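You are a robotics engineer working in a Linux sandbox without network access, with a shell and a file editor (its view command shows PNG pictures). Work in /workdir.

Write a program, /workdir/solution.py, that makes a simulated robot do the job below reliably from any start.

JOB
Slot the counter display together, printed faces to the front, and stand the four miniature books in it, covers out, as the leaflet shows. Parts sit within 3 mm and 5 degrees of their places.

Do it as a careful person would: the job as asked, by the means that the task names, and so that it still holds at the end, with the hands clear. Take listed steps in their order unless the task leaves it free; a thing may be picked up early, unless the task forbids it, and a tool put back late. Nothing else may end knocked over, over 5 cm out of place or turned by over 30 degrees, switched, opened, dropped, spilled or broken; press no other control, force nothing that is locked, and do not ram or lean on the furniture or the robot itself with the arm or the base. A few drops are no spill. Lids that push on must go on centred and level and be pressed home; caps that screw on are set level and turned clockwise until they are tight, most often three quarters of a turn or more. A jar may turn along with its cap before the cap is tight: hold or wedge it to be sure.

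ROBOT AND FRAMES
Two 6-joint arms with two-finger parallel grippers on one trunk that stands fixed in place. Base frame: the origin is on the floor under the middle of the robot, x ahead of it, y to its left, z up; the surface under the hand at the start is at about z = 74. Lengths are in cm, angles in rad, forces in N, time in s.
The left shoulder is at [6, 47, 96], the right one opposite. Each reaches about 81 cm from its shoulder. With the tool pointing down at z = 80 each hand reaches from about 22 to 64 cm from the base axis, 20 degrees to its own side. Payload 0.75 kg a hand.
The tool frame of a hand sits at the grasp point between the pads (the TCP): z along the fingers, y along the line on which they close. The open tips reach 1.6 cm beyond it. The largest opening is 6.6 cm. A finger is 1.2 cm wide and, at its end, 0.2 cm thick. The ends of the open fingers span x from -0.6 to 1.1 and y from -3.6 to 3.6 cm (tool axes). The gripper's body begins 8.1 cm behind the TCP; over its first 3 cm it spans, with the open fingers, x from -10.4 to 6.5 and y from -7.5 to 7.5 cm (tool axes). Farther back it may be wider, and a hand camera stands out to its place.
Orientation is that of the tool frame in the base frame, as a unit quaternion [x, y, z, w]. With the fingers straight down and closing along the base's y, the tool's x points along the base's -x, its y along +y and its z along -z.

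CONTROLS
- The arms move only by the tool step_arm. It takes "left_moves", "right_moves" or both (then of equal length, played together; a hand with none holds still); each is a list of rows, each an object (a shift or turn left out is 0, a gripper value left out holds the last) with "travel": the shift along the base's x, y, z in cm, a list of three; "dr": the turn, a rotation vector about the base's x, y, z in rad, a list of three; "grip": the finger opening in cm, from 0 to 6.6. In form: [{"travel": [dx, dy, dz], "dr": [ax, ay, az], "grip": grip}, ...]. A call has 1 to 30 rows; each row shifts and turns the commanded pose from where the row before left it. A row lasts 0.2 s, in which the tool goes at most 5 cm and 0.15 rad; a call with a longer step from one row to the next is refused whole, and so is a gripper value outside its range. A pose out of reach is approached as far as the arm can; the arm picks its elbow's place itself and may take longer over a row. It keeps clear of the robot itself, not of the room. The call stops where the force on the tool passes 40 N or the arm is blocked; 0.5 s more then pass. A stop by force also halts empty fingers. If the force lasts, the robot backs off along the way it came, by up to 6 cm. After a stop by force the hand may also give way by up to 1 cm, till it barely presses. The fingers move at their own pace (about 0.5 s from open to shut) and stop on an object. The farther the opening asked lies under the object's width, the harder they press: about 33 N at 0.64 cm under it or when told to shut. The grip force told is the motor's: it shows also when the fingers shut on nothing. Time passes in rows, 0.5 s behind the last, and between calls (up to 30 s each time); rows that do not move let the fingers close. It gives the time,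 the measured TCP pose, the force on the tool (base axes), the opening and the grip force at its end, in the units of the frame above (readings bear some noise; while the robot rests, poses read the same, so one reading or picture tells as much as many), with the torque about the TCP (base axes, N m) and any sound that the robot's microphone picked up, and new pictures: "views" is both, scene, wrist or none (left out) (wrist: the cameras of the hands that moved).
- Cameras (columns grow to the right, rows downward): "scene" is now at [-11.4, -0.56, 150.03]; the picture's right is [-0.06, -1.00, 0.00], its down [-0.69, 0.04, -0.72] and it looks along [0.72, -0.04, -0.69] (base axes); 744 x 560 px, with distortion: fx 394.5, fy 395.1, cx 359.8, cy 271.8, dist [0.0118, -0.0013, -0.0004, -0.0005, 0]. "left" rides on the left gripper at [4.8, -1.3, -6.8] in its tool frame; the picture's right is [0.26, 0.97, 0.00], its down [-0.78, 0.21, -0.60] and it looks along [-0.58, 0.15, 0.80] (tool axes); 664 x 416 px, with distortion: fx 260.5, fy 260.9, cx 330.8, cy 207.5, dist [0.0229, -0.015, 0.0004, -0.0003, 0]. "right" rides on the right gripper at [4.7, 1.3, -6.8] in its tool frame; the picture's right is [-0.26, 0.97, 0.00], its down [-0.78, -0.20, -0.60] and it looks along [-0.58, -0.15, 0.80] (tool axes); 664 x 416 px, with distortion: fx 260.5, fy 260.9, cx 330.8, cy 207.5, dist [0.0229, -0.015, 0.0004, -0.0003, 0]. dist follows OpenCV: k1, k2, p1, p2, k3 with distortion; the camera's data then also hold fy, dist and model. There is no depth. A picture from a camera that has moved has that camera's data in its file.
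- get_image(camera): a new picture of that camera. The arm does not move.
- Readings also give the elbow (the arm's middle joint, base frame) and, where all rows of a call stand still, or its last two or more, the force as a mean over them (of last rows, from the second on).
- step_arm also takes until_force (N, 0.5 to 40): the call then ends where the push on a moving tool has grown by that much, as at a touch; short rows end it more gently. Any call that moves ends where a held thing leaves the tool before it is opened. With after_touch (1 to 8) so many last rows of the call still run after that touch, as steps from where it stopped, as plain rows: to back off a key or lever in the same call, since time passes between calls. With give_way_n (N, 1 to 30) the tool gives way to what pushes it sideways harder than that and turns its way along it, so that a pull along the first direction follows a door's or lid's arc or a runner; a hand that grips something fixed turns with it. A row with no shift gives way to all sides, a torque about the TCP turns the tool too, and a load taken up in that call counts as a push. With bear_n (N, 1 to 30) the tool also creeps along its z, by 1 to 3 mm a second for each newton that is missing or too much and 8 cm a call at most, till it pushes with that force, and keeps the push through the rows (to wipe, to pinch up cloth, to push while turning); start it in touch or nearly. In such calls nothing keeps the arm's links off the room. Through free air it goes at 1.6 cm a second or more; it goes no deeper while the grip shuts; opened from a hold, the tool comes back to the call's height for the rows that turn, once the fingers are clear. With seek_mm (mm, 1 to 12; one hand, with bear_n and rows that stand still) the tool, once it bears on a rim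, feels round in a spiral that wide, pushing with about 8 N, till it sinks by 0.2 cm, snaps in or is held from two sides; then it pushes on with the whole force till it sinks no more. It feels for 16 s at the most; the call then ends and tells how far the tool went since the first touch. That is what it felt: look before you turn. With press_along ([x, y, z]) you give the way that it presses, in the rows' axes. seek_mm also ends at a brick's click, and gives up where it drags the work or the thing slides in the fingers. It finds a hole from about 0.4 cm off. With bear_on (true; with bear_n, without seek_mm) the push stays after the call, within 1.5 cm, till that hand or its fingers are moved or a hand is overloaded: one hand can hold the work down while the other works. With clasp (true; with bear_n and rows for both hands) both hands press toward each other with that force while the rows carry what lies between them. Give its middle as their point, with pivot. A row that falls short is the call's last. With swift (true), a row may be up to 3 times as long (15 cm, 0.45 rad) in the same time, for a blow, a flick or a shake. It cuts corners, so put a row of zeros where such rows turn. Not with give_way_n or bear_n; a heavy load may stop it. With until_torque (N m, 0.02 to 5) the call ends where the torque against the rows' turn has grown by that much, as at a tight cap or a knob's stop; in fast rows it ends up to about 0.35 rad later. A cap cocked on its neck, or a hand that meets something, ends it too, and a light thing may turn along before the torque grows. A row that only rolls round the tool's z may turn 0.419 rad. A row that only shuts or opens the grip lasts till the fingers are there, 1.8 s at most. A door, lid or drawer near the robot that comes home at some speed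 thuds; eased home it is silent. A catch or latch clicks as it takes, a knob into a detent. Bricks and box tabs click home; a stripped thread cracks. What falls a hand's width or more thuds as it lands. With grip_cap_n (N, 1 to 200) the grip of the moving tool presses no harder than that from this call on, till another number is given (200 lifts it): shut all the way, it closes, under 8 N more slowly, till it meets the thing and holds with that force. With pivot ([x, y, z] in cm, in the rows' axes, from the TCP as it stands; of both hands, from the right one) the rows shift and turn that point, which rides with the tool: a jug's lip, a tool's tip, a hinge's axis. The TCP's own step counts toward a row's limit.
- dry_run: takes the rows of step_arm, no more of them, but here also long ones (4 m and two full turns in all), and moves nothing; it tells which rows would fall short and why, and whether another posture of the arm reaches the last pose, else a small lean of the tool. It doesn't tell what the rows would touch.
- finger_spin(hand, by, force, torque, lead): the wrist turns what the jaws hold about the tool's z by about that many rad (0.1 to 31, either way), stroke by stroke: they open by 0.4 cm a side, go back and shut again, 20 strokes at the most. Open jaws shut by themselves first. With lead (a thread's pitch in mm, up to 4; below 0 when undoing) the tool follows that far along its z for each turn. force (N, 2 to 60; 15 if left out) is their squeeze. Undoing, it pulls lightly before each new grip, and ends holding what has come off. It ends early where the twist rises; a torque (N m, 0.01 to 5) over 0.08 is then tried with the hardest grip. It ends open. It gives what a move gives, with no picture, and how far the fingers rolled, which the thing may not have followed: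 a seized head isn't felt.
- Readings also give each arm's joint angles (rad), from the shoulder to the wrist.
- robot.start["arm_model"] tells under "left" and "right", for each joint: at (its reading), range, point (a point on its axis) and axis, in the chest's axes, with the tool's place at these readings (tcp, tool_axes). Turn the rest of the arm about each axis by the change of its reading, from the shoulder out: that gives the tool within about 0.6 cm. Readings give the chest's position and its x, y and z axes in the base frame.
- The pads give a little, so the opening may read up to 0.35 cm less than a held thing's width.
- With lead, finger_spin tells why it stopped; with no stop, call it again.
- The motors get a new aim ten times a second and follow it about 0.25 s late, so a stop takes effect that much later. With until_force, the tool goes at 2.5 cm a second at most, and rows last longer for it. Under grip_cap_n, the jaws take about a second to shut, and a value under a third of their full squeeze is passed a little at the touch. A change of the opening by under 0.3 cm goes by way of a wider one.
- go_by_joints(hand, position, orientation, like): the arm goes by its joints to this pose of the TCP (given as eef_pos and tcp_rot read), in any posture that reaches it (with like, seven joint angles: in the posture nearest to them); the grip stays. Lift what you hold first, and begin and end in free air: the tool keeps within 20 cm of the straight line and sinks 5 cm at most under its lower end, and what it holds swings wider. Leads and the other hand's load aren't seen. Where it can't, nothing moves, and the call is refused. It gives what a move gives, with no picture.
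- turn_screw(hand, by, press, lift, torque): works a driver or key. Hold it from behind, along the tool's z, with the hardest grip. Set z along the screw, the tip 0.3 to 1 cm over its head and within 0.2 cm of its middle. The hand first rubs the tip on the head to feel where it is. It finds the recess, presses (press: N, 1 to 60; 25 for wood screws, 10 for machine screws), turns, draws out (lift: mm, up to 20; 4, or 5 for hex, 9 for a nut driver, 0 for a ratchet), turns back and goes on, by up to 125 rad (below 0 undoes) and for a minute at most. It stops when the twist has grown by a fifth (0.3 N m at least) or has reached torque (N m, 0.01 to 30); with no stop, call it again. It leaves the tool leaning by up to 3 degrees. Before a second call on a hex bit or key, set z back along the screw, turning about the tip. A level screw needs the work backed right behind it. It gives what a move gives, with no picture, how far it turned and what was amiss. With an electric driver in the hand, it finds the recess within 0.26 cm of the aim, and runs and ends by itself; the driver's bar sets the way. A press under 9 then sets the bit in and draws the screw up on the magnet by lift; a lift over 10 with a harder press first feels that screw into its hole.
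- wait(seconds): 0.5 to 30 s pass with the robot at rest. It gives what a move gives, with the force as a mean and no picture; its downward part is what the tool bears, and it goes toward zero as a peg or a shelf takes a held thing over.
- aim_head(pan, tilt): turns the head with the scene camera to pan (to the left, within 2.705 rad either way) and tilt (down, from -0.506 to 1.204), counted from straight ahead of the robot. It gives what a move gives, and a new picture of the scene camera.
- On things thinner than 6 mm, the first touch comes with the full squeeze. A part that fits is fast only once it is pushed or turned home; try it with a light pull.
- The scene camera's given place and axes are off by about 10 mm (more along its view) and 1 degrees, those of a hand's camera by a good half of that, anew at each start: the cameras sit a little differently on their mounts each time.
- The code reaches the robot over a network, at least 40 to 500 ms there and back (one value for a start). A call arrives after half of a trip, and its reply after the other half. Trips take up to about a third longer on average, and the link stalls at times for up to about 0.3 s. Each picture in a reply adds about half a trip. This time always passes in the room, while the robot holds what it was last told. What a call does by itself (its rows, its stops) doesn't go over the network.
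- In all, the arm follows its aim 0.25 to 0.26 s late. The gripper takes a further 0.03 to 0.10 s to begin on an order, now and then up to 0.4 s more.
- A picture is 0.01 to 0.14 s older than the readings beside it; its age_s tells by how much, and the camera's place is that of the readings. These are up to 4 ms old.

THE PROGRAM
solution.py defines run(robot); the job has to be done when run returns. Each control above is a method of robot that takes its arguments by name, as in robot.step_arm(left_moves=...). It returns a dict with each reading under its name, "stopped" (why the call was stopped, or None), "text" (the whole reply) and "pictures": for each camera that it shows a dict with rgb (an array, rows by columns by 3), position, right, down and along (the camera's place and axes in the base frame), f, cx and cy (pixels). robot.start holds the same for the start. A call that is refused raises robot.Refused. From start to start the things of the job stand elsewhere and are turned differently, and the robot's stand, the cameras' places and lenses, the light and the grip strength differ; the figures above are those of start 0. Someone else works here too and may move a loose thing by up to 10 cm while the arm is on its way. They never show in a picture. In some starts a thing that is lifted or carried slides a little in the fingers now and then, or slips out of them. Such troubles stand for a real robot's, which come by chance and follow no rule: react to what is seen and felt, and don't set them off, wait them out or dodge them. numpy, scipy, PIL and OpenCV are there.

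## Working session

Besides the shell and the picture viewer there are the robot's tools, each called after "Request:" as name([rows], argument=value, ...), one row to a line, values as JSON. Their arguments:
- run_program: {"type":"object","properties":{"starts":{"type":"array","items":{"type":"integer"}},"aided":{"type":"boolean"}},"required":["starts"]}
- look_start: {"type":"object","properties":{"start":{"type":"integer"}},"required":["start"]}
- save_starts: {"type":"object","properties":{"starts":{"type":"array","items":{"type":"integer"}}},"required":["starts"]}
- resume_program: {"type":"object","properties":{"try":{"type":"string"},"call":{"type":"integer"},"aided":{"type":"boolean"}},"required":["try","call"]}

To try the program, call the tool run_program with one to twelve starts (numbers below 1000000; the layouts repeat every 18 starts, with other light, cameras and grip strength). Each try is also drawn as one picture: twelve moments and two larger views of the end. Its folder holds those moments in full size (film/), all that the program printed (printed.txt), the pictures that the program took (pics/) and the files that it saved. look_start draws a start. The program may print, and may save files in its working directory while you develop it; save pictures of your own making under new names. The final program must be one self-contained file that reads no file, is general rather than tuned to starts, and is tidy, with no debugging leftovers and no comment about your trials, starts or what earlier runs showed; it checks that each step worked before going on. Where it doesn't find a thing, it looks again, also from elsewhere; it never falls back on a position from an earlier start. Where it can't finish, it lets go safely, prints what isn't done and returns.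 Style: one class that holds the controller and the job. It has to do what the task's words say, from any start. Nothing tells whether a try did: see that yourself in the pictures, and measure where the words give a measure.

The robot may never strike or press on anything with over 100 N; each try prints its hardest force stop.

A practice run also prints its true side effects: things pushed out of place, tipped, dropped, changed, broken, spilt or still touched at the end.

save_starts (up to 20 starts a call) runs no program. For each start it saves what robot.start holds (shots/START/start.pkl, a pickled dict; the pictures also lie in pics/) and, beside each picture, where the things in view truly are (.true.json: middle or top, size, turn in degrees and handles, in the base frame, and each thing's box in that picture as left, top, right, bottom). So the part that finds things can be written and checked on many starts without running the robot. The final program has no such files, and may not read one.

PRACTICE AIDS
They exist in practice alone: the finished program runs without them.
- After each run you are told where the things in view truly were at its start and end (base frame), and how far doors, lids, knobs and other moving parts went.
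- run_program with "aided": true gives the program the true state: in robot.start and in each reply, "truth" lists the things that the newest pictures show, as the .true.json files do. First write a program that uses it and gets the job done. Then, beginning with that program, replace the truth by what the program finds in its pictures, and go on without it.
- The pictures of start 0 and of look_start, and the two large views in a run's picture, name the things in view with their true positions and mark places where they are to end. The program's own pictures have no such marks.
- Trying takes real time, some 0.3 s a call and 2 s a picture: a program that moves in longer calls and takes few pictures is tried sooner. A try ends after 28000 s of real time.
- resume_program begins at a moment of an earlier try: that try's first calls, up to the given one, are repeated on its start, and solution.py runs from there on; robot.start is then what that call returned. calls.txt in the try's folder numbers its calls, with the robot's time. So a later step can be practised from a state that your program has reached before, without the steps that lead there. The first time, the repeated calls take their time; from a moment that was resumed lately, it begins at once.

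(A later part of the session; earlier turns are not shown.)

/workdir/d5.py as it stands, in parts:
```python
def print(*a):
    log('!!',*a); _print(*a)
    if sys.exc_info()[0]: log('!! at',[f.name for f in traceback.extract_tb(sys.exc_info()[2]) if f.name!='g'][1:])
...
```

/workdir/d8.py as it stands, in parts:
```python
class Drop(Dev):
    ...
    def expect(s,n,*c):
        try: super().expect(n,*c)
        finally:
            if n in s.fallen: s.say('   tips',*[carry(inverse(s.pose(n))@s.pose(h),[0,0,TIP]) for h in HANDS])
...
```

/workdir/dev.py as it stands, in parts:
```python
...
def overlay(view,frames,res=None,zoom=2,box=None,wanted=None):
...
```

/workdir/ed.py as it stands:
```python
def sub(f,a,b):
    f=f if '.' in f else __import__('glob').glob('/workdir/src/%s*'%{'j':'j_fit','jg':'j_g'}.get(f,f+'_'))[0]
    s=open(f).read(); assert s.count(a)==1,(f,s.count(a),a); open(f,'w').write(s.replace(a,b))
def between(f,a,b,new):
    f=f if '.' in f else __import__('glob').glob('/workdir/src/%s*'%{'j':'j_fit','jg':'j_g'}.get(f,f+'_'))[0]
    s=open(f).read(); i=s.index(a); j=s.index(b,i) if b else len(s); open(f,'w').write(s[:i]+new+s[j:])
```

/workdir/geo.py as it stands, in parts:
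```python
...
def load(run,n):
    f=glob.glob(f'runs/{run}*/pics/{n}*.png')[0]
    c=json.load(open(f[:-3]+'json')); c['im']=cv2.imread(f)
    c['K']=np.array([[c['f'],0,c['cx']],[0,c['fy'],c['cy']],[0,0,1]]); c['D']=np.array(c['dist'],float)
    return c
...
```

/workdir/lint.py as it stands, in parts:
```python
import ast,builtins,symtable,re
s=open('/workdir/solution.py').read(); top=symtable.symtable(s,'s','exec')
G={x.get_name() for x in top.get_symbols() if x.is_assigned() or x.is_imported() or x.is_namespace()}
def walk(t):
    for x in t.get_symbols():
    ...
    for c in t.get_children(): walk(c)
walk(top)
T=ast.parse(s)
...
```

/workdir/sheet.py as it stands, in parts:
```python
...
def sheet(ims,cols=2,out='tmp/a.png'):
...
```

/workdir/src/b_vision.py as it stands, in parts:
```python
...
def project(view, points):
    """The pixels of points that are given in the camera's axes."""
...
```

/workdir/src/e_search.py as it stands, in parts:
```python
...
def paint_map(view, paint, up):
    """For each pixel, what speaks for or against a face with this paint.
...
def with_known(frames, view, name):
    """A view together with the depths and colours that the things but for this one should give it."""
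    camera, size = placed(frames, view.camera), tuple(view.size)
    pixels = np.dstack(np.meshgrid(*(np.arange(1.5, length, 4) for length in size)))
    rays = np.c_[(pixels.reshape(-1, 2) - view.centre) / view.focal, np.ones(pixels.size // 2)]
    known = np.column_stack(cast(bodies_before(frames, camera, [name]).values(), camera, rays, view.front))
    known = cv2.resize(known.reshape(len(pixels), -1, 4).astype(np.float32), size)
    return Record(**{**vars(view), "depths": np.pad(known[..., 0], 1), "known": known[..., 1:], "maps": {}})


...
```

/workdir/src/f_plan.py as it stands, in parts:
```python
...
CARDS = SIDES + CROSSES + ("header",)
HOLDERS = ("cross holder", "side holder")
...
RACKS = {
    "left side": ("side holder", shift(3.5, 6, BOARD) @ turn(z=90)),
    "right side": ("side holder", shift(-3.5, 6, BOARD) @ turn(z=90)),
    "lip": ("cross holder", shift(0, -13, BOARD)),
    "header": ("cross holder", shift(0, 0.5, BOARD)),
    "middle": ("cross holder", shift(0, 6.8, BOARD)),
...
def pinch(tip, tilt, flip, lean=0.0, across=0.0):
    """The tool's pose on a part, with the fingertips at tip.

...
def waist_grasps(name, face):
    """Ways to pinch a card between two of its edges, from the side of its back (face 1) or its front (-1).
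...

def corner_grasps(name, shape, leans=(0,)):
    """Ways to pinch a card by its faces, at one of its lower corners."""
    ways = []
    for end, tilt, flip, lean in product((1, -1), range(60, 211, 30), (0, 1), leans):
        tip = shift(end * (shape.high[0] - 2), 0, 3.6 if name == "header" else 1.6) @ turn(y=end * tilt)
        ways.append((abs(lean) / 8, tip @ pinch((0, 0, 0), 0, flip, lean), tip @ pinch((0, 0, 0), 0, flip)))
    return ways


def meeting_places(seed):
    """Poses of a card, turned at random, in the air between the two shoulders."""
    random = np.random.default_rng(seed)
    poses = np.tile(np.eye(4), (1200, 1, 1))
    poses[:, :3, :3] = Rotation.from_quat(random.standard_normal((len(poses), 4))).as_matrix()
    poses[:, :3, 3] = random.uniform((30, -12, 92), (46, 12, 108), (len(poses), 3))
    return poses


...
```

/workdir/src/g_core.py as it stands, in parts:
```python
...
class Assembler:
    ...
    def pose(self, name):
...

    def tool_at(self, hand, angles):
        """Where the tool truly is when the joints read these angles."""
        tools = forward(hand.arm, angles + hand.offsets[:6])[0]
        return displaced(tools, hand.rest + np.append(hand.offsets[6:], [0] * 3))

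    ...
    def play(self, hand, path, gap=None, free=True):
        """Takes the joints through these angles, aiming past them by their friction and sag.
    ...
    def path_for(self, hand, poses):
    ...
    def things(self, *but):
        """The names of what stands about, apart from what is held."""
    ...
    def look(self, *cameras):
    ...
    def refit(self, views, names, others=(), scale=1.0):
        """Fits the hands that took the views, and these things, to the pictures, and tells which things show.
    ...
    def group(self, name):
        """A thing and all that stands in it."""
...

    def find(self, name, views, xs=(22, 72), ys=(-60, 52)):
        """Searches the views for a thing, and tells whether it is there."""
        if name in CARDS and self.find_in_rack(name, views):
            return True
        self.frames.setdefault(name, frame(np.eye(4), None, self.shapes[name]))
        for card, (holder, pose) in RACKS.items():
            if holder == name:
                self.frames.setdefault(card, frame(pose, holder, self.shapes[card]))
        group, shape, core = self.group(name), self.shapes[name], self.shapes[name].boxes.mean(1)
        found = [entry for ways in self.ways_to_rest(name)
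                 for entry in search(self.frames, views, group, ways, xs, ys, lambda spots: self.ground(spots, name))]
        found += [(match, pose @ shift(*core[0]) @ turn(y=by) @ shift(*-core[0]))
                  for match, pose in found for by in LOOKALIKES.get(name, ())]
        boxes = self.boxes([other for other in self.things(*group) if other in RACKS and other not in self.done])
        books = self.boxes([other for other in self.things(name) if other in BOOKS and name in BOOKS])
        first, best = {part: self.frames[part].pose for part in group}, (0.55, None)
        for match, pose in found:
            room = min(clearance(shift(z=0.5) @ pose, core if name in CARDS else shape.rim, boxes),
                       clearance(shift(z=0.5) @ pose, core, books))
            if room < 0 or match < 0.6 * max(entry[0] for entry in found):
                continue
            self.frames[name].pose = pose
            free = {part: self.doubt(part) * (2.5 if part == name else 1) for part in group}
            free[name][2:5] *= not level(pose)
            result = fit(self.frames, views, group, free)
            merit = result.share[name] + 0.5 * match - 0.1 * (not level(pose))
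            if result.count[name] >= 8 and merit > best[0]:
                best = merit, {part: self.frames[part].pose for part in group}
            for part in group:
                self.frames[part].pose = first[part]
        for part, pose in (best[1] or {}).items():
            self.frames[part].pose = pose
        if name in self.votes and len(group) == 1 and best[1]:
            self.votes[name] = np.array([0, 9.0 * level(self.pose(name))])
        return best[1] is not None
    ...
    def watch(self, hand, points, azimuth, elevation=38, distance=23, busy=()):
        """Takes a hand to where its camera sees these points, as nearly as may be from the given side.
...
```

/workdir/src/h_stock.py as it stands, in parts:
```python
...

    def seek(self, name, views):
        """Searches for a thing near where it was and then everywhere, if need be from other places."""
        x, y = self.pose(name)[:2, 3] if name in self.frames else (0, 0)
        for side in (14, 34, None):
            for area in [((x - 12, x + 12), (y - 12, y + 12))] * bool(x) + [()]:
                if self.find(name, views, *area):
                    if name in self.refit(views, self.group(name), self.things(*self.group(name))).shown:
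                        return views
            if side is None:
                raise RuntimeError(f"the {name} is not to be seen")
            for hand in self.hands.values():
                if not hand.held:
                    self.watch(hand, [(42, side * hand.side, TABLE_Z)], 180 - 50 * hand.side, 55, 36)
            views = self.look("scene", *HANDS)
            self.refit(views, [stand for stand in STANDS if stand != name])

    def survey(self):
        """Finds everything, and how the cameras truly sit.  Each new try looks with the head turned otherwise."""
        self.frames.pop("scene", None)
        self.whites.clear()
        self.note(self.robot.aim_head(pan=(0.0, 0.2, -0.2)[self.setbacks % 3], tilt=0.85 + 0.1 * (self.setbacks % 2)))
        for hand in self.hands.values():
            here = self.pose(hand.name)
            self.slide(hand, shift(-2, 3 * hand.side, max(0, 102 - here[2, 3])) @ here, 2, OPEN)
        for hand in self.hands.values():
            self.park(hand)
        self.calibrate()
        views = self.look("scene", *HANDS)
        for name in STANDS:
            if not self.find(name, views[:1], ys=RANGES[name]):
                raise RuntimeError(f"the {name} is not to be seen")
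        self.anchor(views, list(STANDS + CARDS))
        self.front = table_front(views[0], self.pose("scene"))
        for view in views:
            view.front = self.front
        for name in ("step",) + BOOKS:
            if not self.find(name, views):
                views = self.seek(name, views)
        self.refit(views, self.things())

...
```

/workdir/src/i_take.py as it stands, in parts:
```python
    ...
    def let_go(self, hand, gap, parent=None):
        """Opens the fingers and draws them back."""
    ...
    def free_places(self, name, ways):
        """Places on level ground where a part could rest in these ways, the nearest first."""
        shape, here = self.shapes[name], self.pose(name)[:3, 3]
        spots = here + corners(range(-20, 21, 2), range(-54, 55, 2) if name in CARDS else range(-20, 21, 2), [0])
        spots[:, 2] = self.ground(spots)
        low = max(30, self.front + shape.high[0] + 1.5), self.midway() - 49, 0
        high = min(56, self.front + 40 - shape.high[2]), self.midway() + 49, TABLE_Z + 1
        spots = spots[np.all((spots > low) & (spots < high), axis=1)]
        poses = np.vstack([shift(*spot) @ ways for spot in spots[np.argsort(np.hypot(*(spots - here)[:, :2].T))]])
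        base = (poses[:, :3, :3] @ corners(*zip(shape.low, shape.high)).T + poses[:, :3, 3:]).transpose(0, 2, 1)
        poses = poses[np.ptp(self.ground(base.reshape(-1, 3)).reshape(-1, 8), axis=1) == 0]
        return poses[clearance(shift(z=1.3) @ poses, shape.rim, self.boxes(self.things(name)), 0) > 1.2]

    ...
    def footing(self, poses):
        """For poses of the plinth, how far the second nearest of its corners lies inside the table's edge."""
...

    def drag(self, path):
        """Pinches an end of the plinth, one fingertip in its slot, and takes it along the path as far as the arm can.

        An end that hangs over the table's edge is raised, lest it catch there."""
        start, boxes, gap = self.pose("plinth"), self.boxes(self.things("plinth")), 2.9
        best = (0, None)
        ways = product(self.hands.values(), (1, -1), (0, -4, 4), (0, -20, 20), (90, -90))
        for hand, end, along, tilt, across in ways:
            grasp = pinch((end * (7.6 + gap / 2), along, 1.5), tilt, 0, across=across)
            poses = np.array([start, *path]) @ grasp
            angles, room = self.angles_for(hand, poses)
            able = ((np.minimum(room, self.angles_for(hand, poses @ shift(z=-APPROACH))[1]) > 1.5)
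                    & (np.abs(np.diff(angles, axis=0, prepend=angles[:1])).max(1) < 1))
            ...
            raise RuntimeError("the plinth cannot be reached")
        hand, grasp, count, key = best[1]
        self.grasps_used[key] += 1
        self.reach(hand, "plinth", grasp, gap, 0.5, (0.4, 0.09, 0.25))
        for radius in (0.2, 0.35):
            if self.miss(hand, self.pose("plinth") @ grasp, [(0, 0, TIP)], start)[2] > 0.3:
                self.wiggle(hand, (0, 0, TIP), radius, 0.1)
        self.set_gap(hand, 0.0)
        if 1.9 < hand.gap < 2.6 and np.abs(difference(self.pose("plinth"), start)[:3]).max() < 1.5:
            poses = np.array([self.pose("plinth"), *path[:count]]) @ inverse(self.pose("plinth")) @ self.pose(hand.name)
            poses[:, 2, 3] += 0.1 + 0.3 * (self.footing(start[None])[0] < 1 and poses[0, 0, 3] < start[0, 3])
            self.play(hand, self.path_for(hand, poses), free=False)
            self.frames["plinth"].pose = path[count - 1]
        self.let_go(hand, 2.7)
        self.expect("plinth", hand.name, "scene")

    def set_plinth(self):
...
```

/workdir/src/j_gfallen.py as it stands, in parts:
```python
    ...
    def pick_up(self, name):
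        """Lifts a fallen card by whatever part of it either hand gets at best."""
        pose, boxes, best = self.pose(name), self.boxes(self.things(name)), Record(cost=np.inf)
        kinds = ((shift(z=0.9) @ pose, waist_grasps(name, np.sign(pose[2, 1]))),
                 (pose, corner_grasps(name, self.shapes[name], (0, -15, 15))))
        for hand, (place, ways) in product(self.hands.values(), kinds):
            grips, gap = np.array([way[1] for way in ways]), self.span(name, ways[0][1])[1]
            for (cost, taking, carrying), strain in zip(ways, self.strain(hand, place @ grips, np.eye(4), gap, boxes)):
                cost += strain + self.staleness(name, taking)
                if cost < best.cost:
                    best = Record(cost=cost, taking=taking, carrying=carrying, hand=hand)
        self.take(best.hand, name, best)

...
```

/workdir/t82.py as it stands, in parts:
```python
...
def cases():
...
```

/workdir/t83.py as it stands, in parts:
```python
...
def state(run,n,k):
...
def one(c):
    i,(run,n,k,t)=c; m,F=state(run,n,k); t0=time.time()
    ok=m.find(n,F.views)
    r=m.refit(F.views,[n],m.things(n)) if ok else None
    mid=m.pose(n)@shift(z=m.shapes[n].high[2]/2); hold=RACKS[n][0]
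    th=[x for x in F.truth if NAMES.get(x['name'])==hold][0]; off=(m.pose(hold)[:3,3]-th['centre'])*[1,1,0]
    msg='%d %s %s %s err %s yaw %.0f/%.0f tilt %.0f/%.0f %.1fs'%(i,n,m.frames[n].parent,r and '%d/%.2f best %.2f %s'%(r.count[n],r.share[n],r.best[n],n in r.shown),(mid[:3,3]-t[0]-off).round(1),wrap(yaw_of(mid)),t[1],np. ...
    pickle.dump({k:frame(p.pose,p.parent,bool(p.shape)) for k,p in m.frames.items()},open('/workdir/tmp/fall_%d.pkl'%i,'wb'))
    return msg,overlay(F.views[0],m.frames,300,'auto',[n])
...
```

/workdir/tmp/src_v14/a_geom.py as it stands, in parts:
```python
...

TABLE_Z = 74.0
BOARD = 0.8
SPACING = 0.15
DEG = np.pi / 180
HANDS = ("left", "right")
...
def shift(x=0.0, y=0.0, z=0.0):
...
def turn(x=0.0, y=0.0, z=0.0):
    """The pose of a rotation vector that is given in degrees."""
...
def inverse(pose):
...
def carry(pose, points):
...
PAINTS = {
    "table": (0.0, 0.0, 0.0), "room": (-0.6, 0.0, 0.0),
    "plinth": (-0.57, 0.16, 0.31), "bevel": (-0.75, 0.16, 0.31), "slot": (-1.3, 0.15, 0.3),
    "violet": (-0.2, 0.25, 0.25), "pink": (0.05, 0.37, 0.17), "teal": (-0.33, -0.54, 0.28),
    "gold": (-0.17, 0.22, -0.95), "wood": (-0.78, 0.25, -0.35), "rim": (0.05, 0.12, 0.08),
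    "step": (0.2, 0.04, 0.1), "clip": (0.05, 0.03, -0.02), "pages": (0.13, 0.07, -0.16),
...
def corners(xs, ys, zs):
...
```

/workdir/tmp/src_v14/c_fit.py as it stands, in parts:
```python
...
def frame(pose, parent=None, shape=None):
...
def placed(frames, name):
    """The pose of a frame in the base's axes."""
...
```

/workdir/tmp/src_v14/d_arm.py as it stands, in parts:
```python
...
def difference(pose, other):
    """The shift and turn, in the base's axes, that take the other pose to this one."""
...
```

```bash
cd /workdir; python3 - <<'E'
import json
for n in range(18):
    T=json.load(open(f'shots/{n}/pics/000_scene.true.json'))['things']
    if n==0: print([t['name'] for t in T])
    fr=22.5 if n in(7,9) else 32.5 if n in(1,4,8,10,11,14) else 27.5
    L=[t for t in T if 'leaf' in t['name'] or 'stand' in t['name']]
    o=[t for t in T if t not in L and 'centre' in t]
    print(n,fr,[(t['name'],t['centre'],t['size']) for t in L],max(t['centre'][0] for t in o),min(t['centre'][0] for t in o))
E
export OMP_NUM_THREADS=1; (python3 t85.py 5 17 > tmp/o1.txt; cp tmp/a.png tmp/b.png) ; cat tmp/o1.txt
```

```text
['display plinth', 'side panel', 'side panel', 'front lip', 'middle panel', 'back panel', 'card step', 'header sign', 'red miniature book', 'green miniature book', 'yellow miniature book', 'blue miniature book', 'side panel holder', 'cross panel holder', 'counter display leaflet']
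0 27.5 [('counter display leaflet', [77.5, -3.0, 87.3], [42.0, 19.3, 26.5])] 61.0 35.5
1 32.5 [] 65.1 39.5
2 27.5 [] 60.9 34.9
3 27.5 [] 58.5 31.8
4 32.5 [] 66.1 41.2
5 27.5 [] 60.0 34.4
6 27.5 [] 60.9 30.3
7 22.5 [('counter display leaflet', [72.7, -6.2, 87.3], [42.0, 19.3, 26.5])] 54.7 29.6
8 32.5 [] 65.0 39.8
9 22.5 [('counter display leaflet', [72.4, -3.5, 87.3], [42.0, 19.3, 26.5])] 53.8 28.3
10 32.5 [] 63.6 38.2
11 32.5 [] 66.1 41.2
12 27.5 [] 59.2 34.5
13 27.5 [] 59.2 33.6
14 32.5 [] 64.5 39.6
15 27.5 [('counter display leaflet', [72.7, 4.4, 87.3], [42.0, 19.3, 26.5])] 59.9 34.3
16 27.5 [] 59.9 33.5
17 27.5 [] 60.5 29.3
  search 0.22 [0.7 0.3 0. ] 0.20 [-2.3 -1.7  0. ]
  search 0.15 [26.7 14.3 -3.5] 0.14 [26.7 15.3 -3.5]
  search 0.40 [26.7 14.3 -0.6] 0.39 [26.7 14.3 -0.6]
  search 0.08 [ 2.7 -8.7 -2.8] 0.06 [ 2.7 -9.7 -2.8]
  search 0.16 [-1.3 -1.7 -0. ] 0.15 [ 0.7 -0.7 -0. ]
   fit [26.7 14.3 -0.6] -> [26.3 14.3 -1.1] [0.   0.64 0.77] 4 0.50
5 header ([44.3, -16.3, 78.0], -145.0, 0) False
  search 0.17 [47.2 23.7 -0.2] 0.17 [  9.6 -33.1  -0.2]
  search 0.33 [44.8 24.5  4.2] 0.33 [45.6  2.1  6.6]
  search 0.29 [34.4 18.9 -0.2] 0.28 [34.4 19.7 -0.2]
  search 0.29 [33.6 18.9  0.5] 0.29 [34.4 18.9 -0.2]
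   fit [45.6  2.1  6.6] -> [44.7  2.3  7.4] [-0.81  0.58 -0.04] 35 0.44
   fit [34.4 18.9 -0.2] -> [35.5 20.1 -0.3] [ 0.02 -1.    0.07] 98 0.53
   fit [34.4 19.7 -0.2] -> [35.6 20.1 -0.3] [ 0.02 -1.    0.08] 99 0.47
   fit [34.4 21.3 -0.2] -> [34.6 20.   0. ] [-0. -1.  0.] 137 0.46
   fit [34.4 17.3 -0.2] -> [35.5 19.9 -0.3] [ 0.01 -1.    0.04] 101 0.51
   fit [33.6 18.9  0.5] -> [34.4 20.  -0. ] [ 0.01 -0.99  0.1 ] 137 0.44
   fit [34.4 18.9 -0.2] -> [35.5 20.1 -0.3] [ 0.02 -1.    0.07] 98 0.53
   fit [33.6 20.5  0.5] -> [34.6 19.9  0.1] [ 0.   -1.    0.08] 137 0.46
   fit [34.4 19.7 -0.2] -> [35.6 20.1 -0.3] [ 0.02 -1.    0.08] 99 0.47
   fit [44.8 24.5  4.2] -> [44.7 25.3  4.1] [-0.4   0.86 -0.33] 7 0.40
   fit [45.6  2.1  6.6] -> [46.2  1.5  8.7] [0.89 0.44 0.13] 39 0.50
   fit [34.4 18.9 -0.2] -> [34.6 20.1  0. ] [-0.01 -1.    0.01] 137 0.46
   fit [34.4 19.7 -0.2] -> [34.6 20.   0. ] [-0. -1.  0.] 137 0.45
   fit [34.4 21.3 -0.2] -> [35.6 20.3 -0.4] [ 0.01 -1.    0.07] 112 0.50
   fit [33.6 18.9  0.5] -> [34.8 20.1 -0. ] [-0.02 -0.99 -0.13] 104 0.47
   fit [34.4 18.9 -0.2] -> [34.6 20.1  0. ] [-0.01 -1.    0.01] 137 0.46
   fit [33.6 20.5  0.5] -> [34.8 19.9 -0.3] [ 0.01 -0.94 -0.35] 62 0.64
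   fit [34.4 19.7 -0.2] -> [34.6 20.   0. ] [-0. -1.  0.] 137 0.45
17 lip ([23.6, -27.7, 74.4], -22.0, 85) True
```

View /workdir/tmp/b.png

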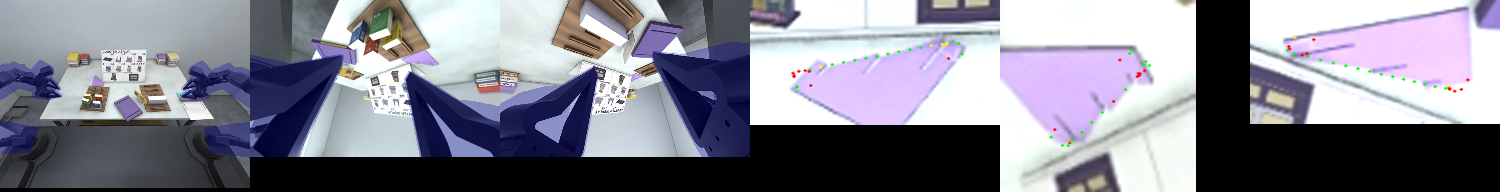

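```bash
cd /workdir; PYTHONPATH=. python3 - <<'E'
from ed import *
sub('g','''    def find(self, name, views, xs=(22, 72), ys=(-60, 52)):
        """Searches the views for a thing, and tells whether it is there."""
''','''    def find(self, name, views, xs=None, ys=(-60, 52)):
        """Searches the views for a thing, and tells whether it is there."""
        xs = xs or (self.front - 5, self.front + (35 if name in CARDS else 40))
''')
sub('g','''            if room < 0 or match < 0.6 * max(entry[0] for entry in found):''','''            if room < 0 or match < (0.4 if name in CARDS else 0.6) * max(entry[0] for entry in found):''')
sub('g','''            if result.count[name] >= 8 and merit > best[0]:''','''            if result.count[name] >= (35 if name in CARDS else 8) and merit > best[0]:''')
E
grep -n "def find(" tmp/src_v14/g_core.py; export OMP_NUM_THREADS=1; python3 t85.py 13 21 > tmp/o1.txt; cat tmp/o1.txt; python3 t82.py 13 21 25
```

```text
413:    def find(self, name, views, xs=(24, 68), ys=(-60, 52)):
  search 0.10 [ 2.1 -1.4 -3.6] 0.10 [ 0.9 -0.2 -2.8]
  search 0.18 [ 2.1 26.2  8.4] 0.18 [ 2.1 29.8  8.4]
  search 0.07 [-12.3  50.2  -2.8] 0.06 [-12.3  50.2  -2.8]
  search 0.17 [ 2.1 25.   7. ] 0.16 [ 2.1 28.6  7. ]
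   fit [ 2.1 -1.4 -3.6] -> [ 2.2  0.2 -4.1] [-0.08  0.98 -0.19] 18 0.43
   fit [ 2.1 -1.4 -3.6] -> [-0.2 -1.6 -1.7] [0.02 0.98 0.2 ] 135 0.41
13 back ([61.5, -33.4, 77.8], -83.0, 64) False
  search 0.05 [ 2.4  1.3 -5. ] 0.05 [ 2.4  2.5 -5. ]
  search 0.18 [ 3.6 26.5  0.6] 0.17 [ 3.6 30.1  1.2]
  search -0.06 [-9.6  1.3 -5. ] -0.06 [-8.4  1.3 -5. ]
  search 0.17 [ 3.6 27.7  6.2] 0.17 [ 3.6 27.7  6.2]
   fit [ 3.6 30.1  0.6] -> [ 1.8 32.1 -0.3] [ 0.05  0.76 -0.65] 40 0.53
   fit [ 3.6 30.1  0.6] -> [ 2.7 30.2 -2.6] [-0.83  0.45 -0.32] 32 0.45
21 back ([60.0, -27.7, 80.0], -65.0, 63) False
13 034_start167 back 15 ([61.5, -33.4, 77.8], -83.0, 64)
21 038_start160 back 34 ([60.0, -27.7, 80.0], -65.0, 63)
25 038_start161 back 36 ([63.7, -29.4, 79.1], -64.0, 66)
```

View /workdir/tmp/a.png

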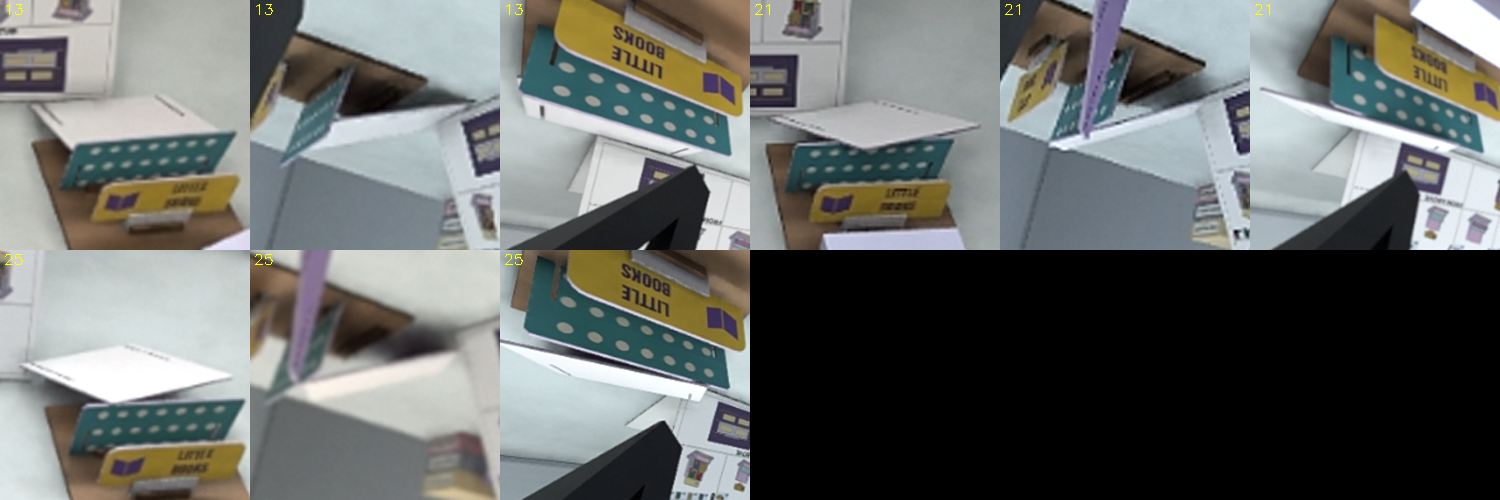

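```bash
cd /workdir; cat > t86.py <<'E'
from t83 import *
C=cases(); ims=[]
for i in map(int,sys.argv[1:]):
    run,n,k,t=C[i]; m,F=state(run,n,k)
    v=with_known(m.frames,F.views[0],n)
    c=carry(inverse(placed(F.after,v.camera)),[t[0]]); p=project(v,c)[0]; r=25*v.focal[0]/c[0,2]
    x,y=p.astype(int); print(i,v.colours[y-2:y+3,x-4:x+5].mean((0,1)),'table',v.colours[y-2:y+3,x+50:x+58].mean((0,1)))
    M=np.array([[125/r,0,125-p[0]*125/r],[0,125/r,125-p[1]*125/r]])
    w=lambda a:cv2.warpAffine(np.clip(a,0,255).astype('u1'),M,(250,250))
    g=lambda a:w(np.dstack([a]*3))
    ims+=[w(v.rgb[...,::-1]),g(128+400*v.colours[...,0]),g(128+1500*v.colours[...,1]),g(128+1500*v.colours[...,2]),g(128+127*paint_map(v,PAINTS['plain'],1.0)[1:-1,1:-1])]
sheet(ims,5)
E
python3 t86.py 13 21 25 11
```

```text
13 [ 0.15  0.04 -0.01] table [-0.03  0.01 -0.01]
21 [ 0.16  0.04 -0.01] table [-0.04  0.   -0.01]
25 [ 0.18  0.05 -0.02] table [ 0.01  0.   -0.  ]
11 [-0.16 -0.41  0.25] table [ 0.04  0.02 -0.05]
```

View /workdir/tmp/a.png

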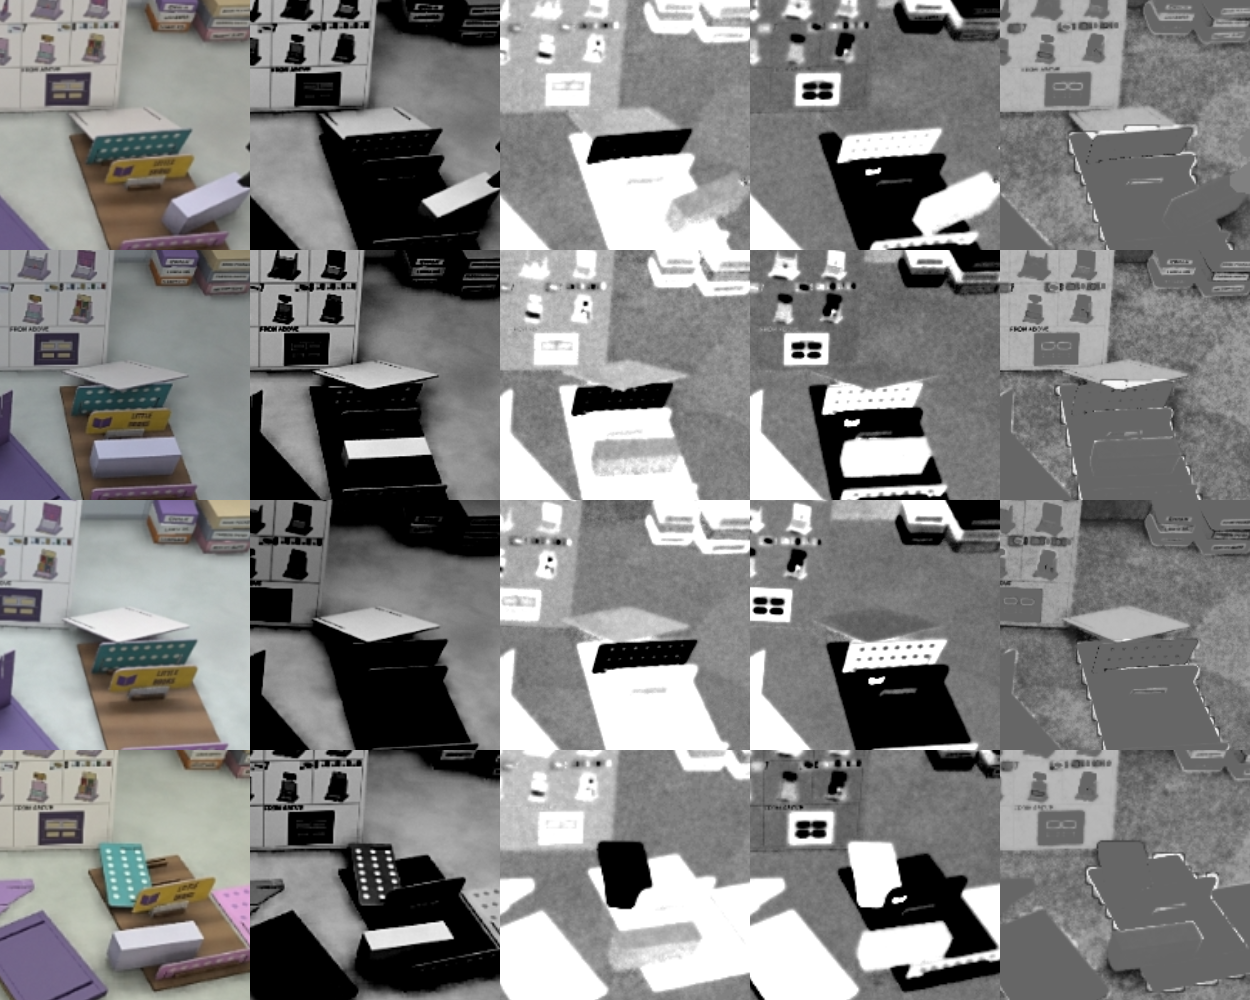

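```bash
cd /workdir; cat > t87.py <<'E'
from t83 import *
import mock
def one(c):
    i,(run,n,k,t)=c; m,F=state(run,n,k); t0=time.time(); of,os_=mock.fit,mock.search; out=[]
    def mid(p): return ((p@shift(z=m.shapes[n].high[2]/2))[:3,3]-t[0]).round(1)
    def f(fr,v,g,*a,**kw):
        p=fr[n].pose; r=of(fr,v,g,*a,**kw)
        if fr[n].parent is None and r.share[n]>.4: out.append('   fit %s -> %s %s %d %.2f best %.2f'%(mid(p),mid(fr[n].pose),fr[n].pose[2,:3],r.count[n],r.share[n],r.best[n]))
        return r
    def s(*a):
        r=os_(*a); out.append('  search '+' '.join('%.2f %s %s'%(x,mid(p),p[2,:3]) for x,p in r[:2])); return r
    mock.fit,mock.search=f,s
    x,y=(m.pose(RACKS[n][0])@RACKS[n][1])[:2,3]
    ok=m.find(n,F.views,(x-12,x+12),(y-12,y+12)); mock.fit,mock.search=of,os_
    pickle.dump({k:frame(p.pose,p.parent,bool(p.shape)) for k,p in m.frames.items()},open('/workdir/tmp/fall_%d.pkl'%i,'wb'))
    return '\n'.join(out+['%d %s %s %s'%(i,n,ok,mid(m.pose(n)))]),[overlay(v,m.frames,300,'auto',[n]) for v in F.views]
C=[c for c in enumerate(cases()) if str(c[0]) in sys.argv[1:]]
R=Pool(2).map(one,C,1)
for r in R: print(r[0])
sheet(sum([r[1] for r in R],[]),6)
E
export OMP_NUM_THREADS=1; python3 t87.py 13 21 25
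```

```text
  search 0.13 [ 7.   0.3 -3.6] [0. 1. 0.] 0.13 [ 8.2 -0.9 -3.6] [0. 1. 0.]
  search 0.20 [9.4 7.5 3.4] [ 0.42  0.82 -0.38] 0.20 [9.4 1.5 0.1] [0.42 0.91 0.  ]
  search -0.09 [-14.6  -3.3  -2.8] [ 0. -1.  0.] -0.09 [-14.6  -4.5  -2.8] [ 0. -1.  0.]
  search 0.14 [ 9.4 11.1  7. ] [-0.97 -0.07  0.25] 0.13 [ 9.4 11.1  7. ] [-0.97 -0.07  0.25]
   fit [9.4 8.7 5.5] -> [10.6  8.1  4.8] [-0.74  0.64  0.21] 52 0.43 best 0.59
   fit [ 9.4 11.1  5.5] -> [ 8.8 11.2  5.7] [-0.38  0.6  -0.71] 70 0.42 best 0.56
13 back False [138.5  33.4 -69.3]
  search 0.09 [10.7 -0.1 -5.8] [0. 1. 0.] 0.09 [10.7 -0.1 -5.8] [0. 1. 0.]
  search 0.19 [9.5 9.5 1.2] [ 0.42  0.82 -0.38] 0.19 [10.7 11.9  0.6] [ 0.    0.64 -0.77]
  search -0.06 [-10.9   2.3  -5. ] [ 0. -1.  0.] -0.06 [-8.5  1.1 -5. ] [ 0. -1.  0.]
  search 0.14 [10.7 13.1  4.8] [-0.97 -0.07 -0.25] 0.14 [10.7  9.5  4.8] [ 0.97 -0.07  0.25]
   fit [10.7 11.9  0.6] -> [13.7 11.5  1.2] [ 0.14  0.54 -0.83] 61 0.40 best 0.60
21 back False [ 1.3  8.2 10.3]
  search 0.11 [ 7.8 -2.3 -4.9] [0. 1. 0.] 0.11 [ 6.6 -2.3 -4.9] [0. 1. 0.]
  search 0.14 [ 1.8  0.1 -1.2] [-0.42  0.91  0.  ] 0.13 [ 1.8 -2.3 -1.2] [-0.42  0.91  0.  ]
  search -0.10 [-7.8 -2.3 -4.1] [ 0. -1.  0.] -0.10 [-9.  -1.1 -4.1] [ 0. -1.  0.]
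  search 0.04 [6.6 9.7 7.1] [ 0.77 -0.17 -0.62] 0.04 [7.8 9.7 5.3] [ 0.97 -0.17 -0.2 ]
   fit [ 1.8  0.1 -1.2] -> [ 1.2  0.6 -0.3] [-0.41  0.91 -0.09] 200 0.51 best 0.63
   fit [ 1.8 -2.3 -1.2] -> [ 1.8 -0.8 -0.6] [-0.39  0.9  -0.18] 201 0.54 best 0.61
   fit [ 3.  -2.3 -1.2] -> [ 1.2 -0.5 -0.3] [0.41 0.9  0.14] 198 0.60 best 0.64
   fit [ 1.8  0.1 -1.2] -> [ 0.9  0.3 -0.1] [-0.4   0.9  -0.14] 203 0.62 best 0.65
   fit [ 6.6 -2.3 -4.9] -> [ 5.3 -2.1 -5.4] [-0.32  0.95 -0.01] 35 0.45 best 0.28
   fit [ 5.4 -4.7 -4.9] -> [ 4.8 -3.4 -5.2] [0.3  0.95 0.01] 50 0.46 best 0.40
   fit [ 4.2 -4.7 -4.9] -> [ 3.3 -3.3 -4.4] [ 0.24  0.97 -0.06] 56 0.42 best 0.37
   fit [ 1.8  0.1 -1.2] -> [0.4 0.1 0.1] [ 0.14  0.9  -0.41] 200 0.58 best 0.70
   fit [ 1.8  0.1 -1.2] -> [ 1.3 -0.4 -0.4] [0.41 0.9  0.12] 211 0.57 best 0.62
   fit [ 1.8  0.1 -1.2] -> [ 0.8  0.5 -0.1] [-0.13  0.9   0.42] 176 0.55 best 0.56
   fit [ 1.8 -2.3 -1.2] -> [ 0.5 -0.4  0.1] [ 0.2   0.9  -0.39] 200 0.60 best 0.67
   fit [ 1.8 -2.3 -1.2] -> [ 1.4 -0.8 -0.4] [0.39 0.9  0.18] 196 0.57 best 0.59
   fit [ 1.8 -2.3 -1.2] -> [0.6 0.  0. ] [-0.16  0.9   0.41] 184 0.59 best 0.62
   fit [ 3.  -2.3 -1.2] -> [ 0.7  0.1 -0.1] [-0.14  0.9   0.41] 184 0.56 best 0.58
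   fit [ 3.  -2.3 -1.2] -> [ 1.8 -0.1 -0.7] [-0.41  0.91 -0.1 ] 200 0.55 best 0.66
   fit [ 3.  -2.3 -1.2] -> [ 0.7 -0.1 -0. ] [ 0.16  0.9  -0.4 ] 204 0.55 best 0.69
   fit [ 1.8  0.1 -1.2] -> [0.5 0.2 0.1] [ 0.15  0.9  -0.41] 200 0.59 best 0.74
   fit [ 1.8  0.1 -1.2] -> [ 1.1 -0.  -0.2] [0.41 0.9  0.15] 208 0.57 best 0.61
   fit [ 1.8  0.1 -1.2] -> [0.5 0.2 0.1] [-0.17  0.9   0.4 ] 187 0.59 best 0.60
25 back True [ 0.9  0.3 -0.1]
```

```bash
cd /workdir; PYTHONPATH=. python3 - <<'E'
from ed import *
sub('e','''    """A view together with the depths and colours that the things but for this one should give it."""
''','''    """A view together with the depths and colours that the things but for this one should give it.

    The table's far side, where the leaflet stands, counts as plain paper."""
''')
sub('e','''    known = cv2.resize(known.reshape''','''    known[carry(camera, rays * known[:, :1])[:, 0] > view.front + DEPTH, 1:] = PAINTS["plain"]
    known = cv2.resize(known.reshape''')
sub('a','''TABLE_Z = 74.0
''','''TABLE_Z = 74.0
DEPTH = 40.0
''')
sub('g','''        xs = xs or (self.front - 5, self.front + (35 if name in CARDS else 40))
''','''''')
sub('g','''    def find(self, name, views, xs=None, ys=(-60, 52)):
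        """Searches the views for a thing, and tells whether it is there."""
''','''    def find(self, name, views, xs=None, ys=(-60, 52)):
        """Searches the views for a thing, and tells whether it is there."""
        xs = xs or (self.front - 5, self.front + DEPTH - 4 * (name in CARDS))
''')
sub('i','self.front + 40 - shape.high[2]','self.front + DEPTH - shape.high[2]')
between('h','    def seek(self','    def survey(self','''    def overlook(self, name, spots, elevation, distance):
        """Looks down at spots on the table in search of a thing, at each with the hand on its side."""
        for x, y in spots:
            hand = self.hands["left" if y > 0 else "right"]
            if not hand.held:
                self.watch(hand, [(x, y, TABLE_Z + 2)], 180 - 50 * hand.side, elevation, distance)
        views = self.look("scene", *HANDS)
        self.refit(views, sorted(self.things(*self.group(name)), key=lambda other: other not in HOLDERS))
        return views

    def spot(self, name, views, x=None, y=None, radius=12):
        """Searches the views for a thing, around a place or everywhere, and tells whether the find is borne out."""
        area = () if x is None else ((x - radius, x + radius), (y - radius, y + radius))
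        if not self.find(name, views, *area):
            return False
        return name in self.refit(views, self.group(name), self.things(*self.group(name))).shown

    def seek(self, name, views):
        """Searches for a thing near where it was and then everywhere, if need be from other places.

        A fallen card is looked at once more from above.  The answer is the last views."""
        last = [self.middle(name)[:2]] if name in self.frames and self.pose(name)[0, 3] else []
        outlooks = [(last, 68, 32)] * len(last) + [([(42, side), (42, -side)], 55, 34) for side in (14, 34)]
        while True:
            if any(self.spot(name, views, *place) for place in last + [()]):
                if name not in CARDS or self.frames[name].parent:
                    return views
                place = self.middle(name)[:2]
                views = self.overlook(name, [place], 68, 28)
                if self.spot(name, views, *place, 6):
                    return views
            if not outlooks:
                raise RuntimeError(f"the {name} is not to be seen")
            views = self.overlook(name, *outlooks.pop(0))

''')
sub('g','''    def tool_at(self, hand, angles):''','''    def middle(self, name):
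        return carry(self.pose(name), [0, 0, self.shapes[name].high[2] / 2])

    def tool_at(self, hand, angles):''')
sub('i','''        if 1.9 < hand.gap < 2.6 and np.abs(difference(self.pose("plinth"), start)[:3]).max() < 1.5:
            poses = np.array([self.pose("plinth"), *path[:count]]) @ inverse(self.pose("plinth")) @ self.pose(hand.name)
            poses[:, 2, 3] += 0.1 + 0.3 * (self.footing(start[None])[0] < 1 and poses[0, 0, 3] < start[0, 3])
            self.play(hand, self.path_for(hand, poses), free=False)
            self.frames["plinth"].pose = path[count - 1]
        self.let_go(hand, 2.7)
        self.expect("plinth", hand.name, "scene")
''','''        try:
            if 1.9 < hand.gap < 2.6 and np.abs(difference(self.pose("plinth"), start)[:3]).max() < 1.5:
                self.tow(hand, path[:count])
        finally:
            self.let_go(hand, 2.7)
        self.expect("plinth", hand.name, "scene")
''')
sub('i','''    def drag(self, path):
        """Pinches an end of the plinth, one fingertip in its slot, and takes it along the path as far as the arm can.

        An end that hangs over the table's edge is raised, lest it catch there."""
''','''    def tow(self, hand, path):
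        """Takes the pinched plinth along a path.  An end that hangs over the table's edge is raised, lest it catch."""
        start = self.pose("plinth")
        poses = np.array([start, *path]) @ inverse(start) @ self.pose(hand.name)
        poses[:, 2, 3] += 0.1 + 0.3 * (self.footing(start[None])[0] < 1 and poses[0, 0, 3] < start[0, 3])
        self.play(hand, self.path_for(hand, poses), free=False)
        self.frames["plinth"].pose = path[-1]

    def drag(self, path):
        """Pinches an end of the plinth, one fingertip in its slot, and tows it along the path as far as the arm can."""
''')
between('f','def corner_grasps','def meeting_places','''def corner_grasps(name, shape, leans=(0,), upper=False):
    """Ways to pinch a card by its faces, at one of its lower or upper corners."""
    ways = []
    for end, tilt, flip, lean in product((1, -1), range(60, 211, 30), (0, 1), leans):
        heights = shape.points[end * shape.points[:, 0] > shape.high[0] - 1.3, 2]
        tip = shift(end * (shape.high[0] - 2), 0, heights.max() - 1.6 if upper else heights.min() + 1.6)
        tip = tip @ turn(y=end * (tilt - 90 * upper))
        ways.append((abs(lean) / 8, tip @ pinch((0, 0, 0), 0, flip, lean), tip @ pinch((0, 0, 0), 0, flip)))
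    return ways


''')
sub('jg','''        kinds = ((shift(z=0.9) @ pose, waist_grasps(name, np.sign(pose[2, 1]))),
                 (pose, corner_grasps(name, self.shapes[name], (0, -15, 15))))
''','''        kinds = [(shift(z=0.9) @ pose, waist_grasps(name, np.sign(pose[2, 1])))]
        kinds += [(pose, corner_grasps(name, self.shapes[name], (0, -13, 13, -25, 25), upper)) for upper in (0, 1)]
''')
E
python3 lint.py; sed -i 's/^    pickle.dump({k:frame/    if ok: pickle.dump({k:frame/' t87.py; export OMP_NUM_THREADS=1; python3 t87.py 13 21 25 | grep -v "   fit"
```

```text
unused __getattr__
unused os
unused local finger_scores {'edges'}
unused local error {'ref'}
  search 0.01 [-1.4 -2.1 -2.8] [0. 1. 0.] 0.01 [-2.6  0.3 -2.8] [0. 1. 0.]
  search 0.04 [-1.4  0.3  0.7] [0.   0.91 0.42] 0.03 [-2.6  1.5  0.9] [-0.42  0.91  0.  ]
  search -0.09 [-14.6  -3.3  -2.8] [ 0. -1.  0.] -0.09 [-14.6  -4.5  -2.8] [ 0. -1.  0.]
  search -0.00 [-14.6 -10.5   4. ] [-0.77 -0.64  0.  ] -0.00 [8.2 8.7 2.8] [ 0.   -0.64 -0.77]
13 back False [138.5  33.4 -69.3]
  search -0.04 [-12.1   7.1  -5. ] [0. 1. 0.] -0.04 [-1.3  2.3 -5. ] [0. 1. 0.]
  search 0.03 [-2.5  2.3  2. ] [0.42 0.82 0.38] 0.01 [-2.5 -0.1  2. ] [-0.42  0.82  0.38]
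  search -0.06 [-10.9   2.3  -5. ] [ 0. -1.  0.] -0.06 [-8.5  1.1 -5. ] [ 0. -1.  0.]
  search -0.00 [10.7  9.5  1. ] [-0.77 -0.64  0.  ] -0.00 [10.7 13.1  0.6] [ 0.   -0.64  0.77]
21 back False [ 1.3  8.2 10.3]
  search -0.02 [ -6.6 -14.3  -4.9] [0. 1. 0.] -0.02 [ -7.8 -14.3  -4.9] [0. 1. 0.]
  search -0.01 [-5.4  2.5  2.9] [-0.42  0.82  0.38] -0.01 [-4.2  1.3  2.9] [-0.42  0.82 -0.38]
  search -0.10 [-7.8 -2.3 -4.1] [ 0. -1.  0.] -0.10 [-9.  -1.1 -4.1] [ 0. -1.  0.]
  search -0.01 [-7.8  2.5  2.7] [-0.77 -0.64  0.  ] -0.01 [-7.8  0.1  2.3] [ 0.   -0.64 -0.77]
25 back False [-3.6  6.2 12.1]
```

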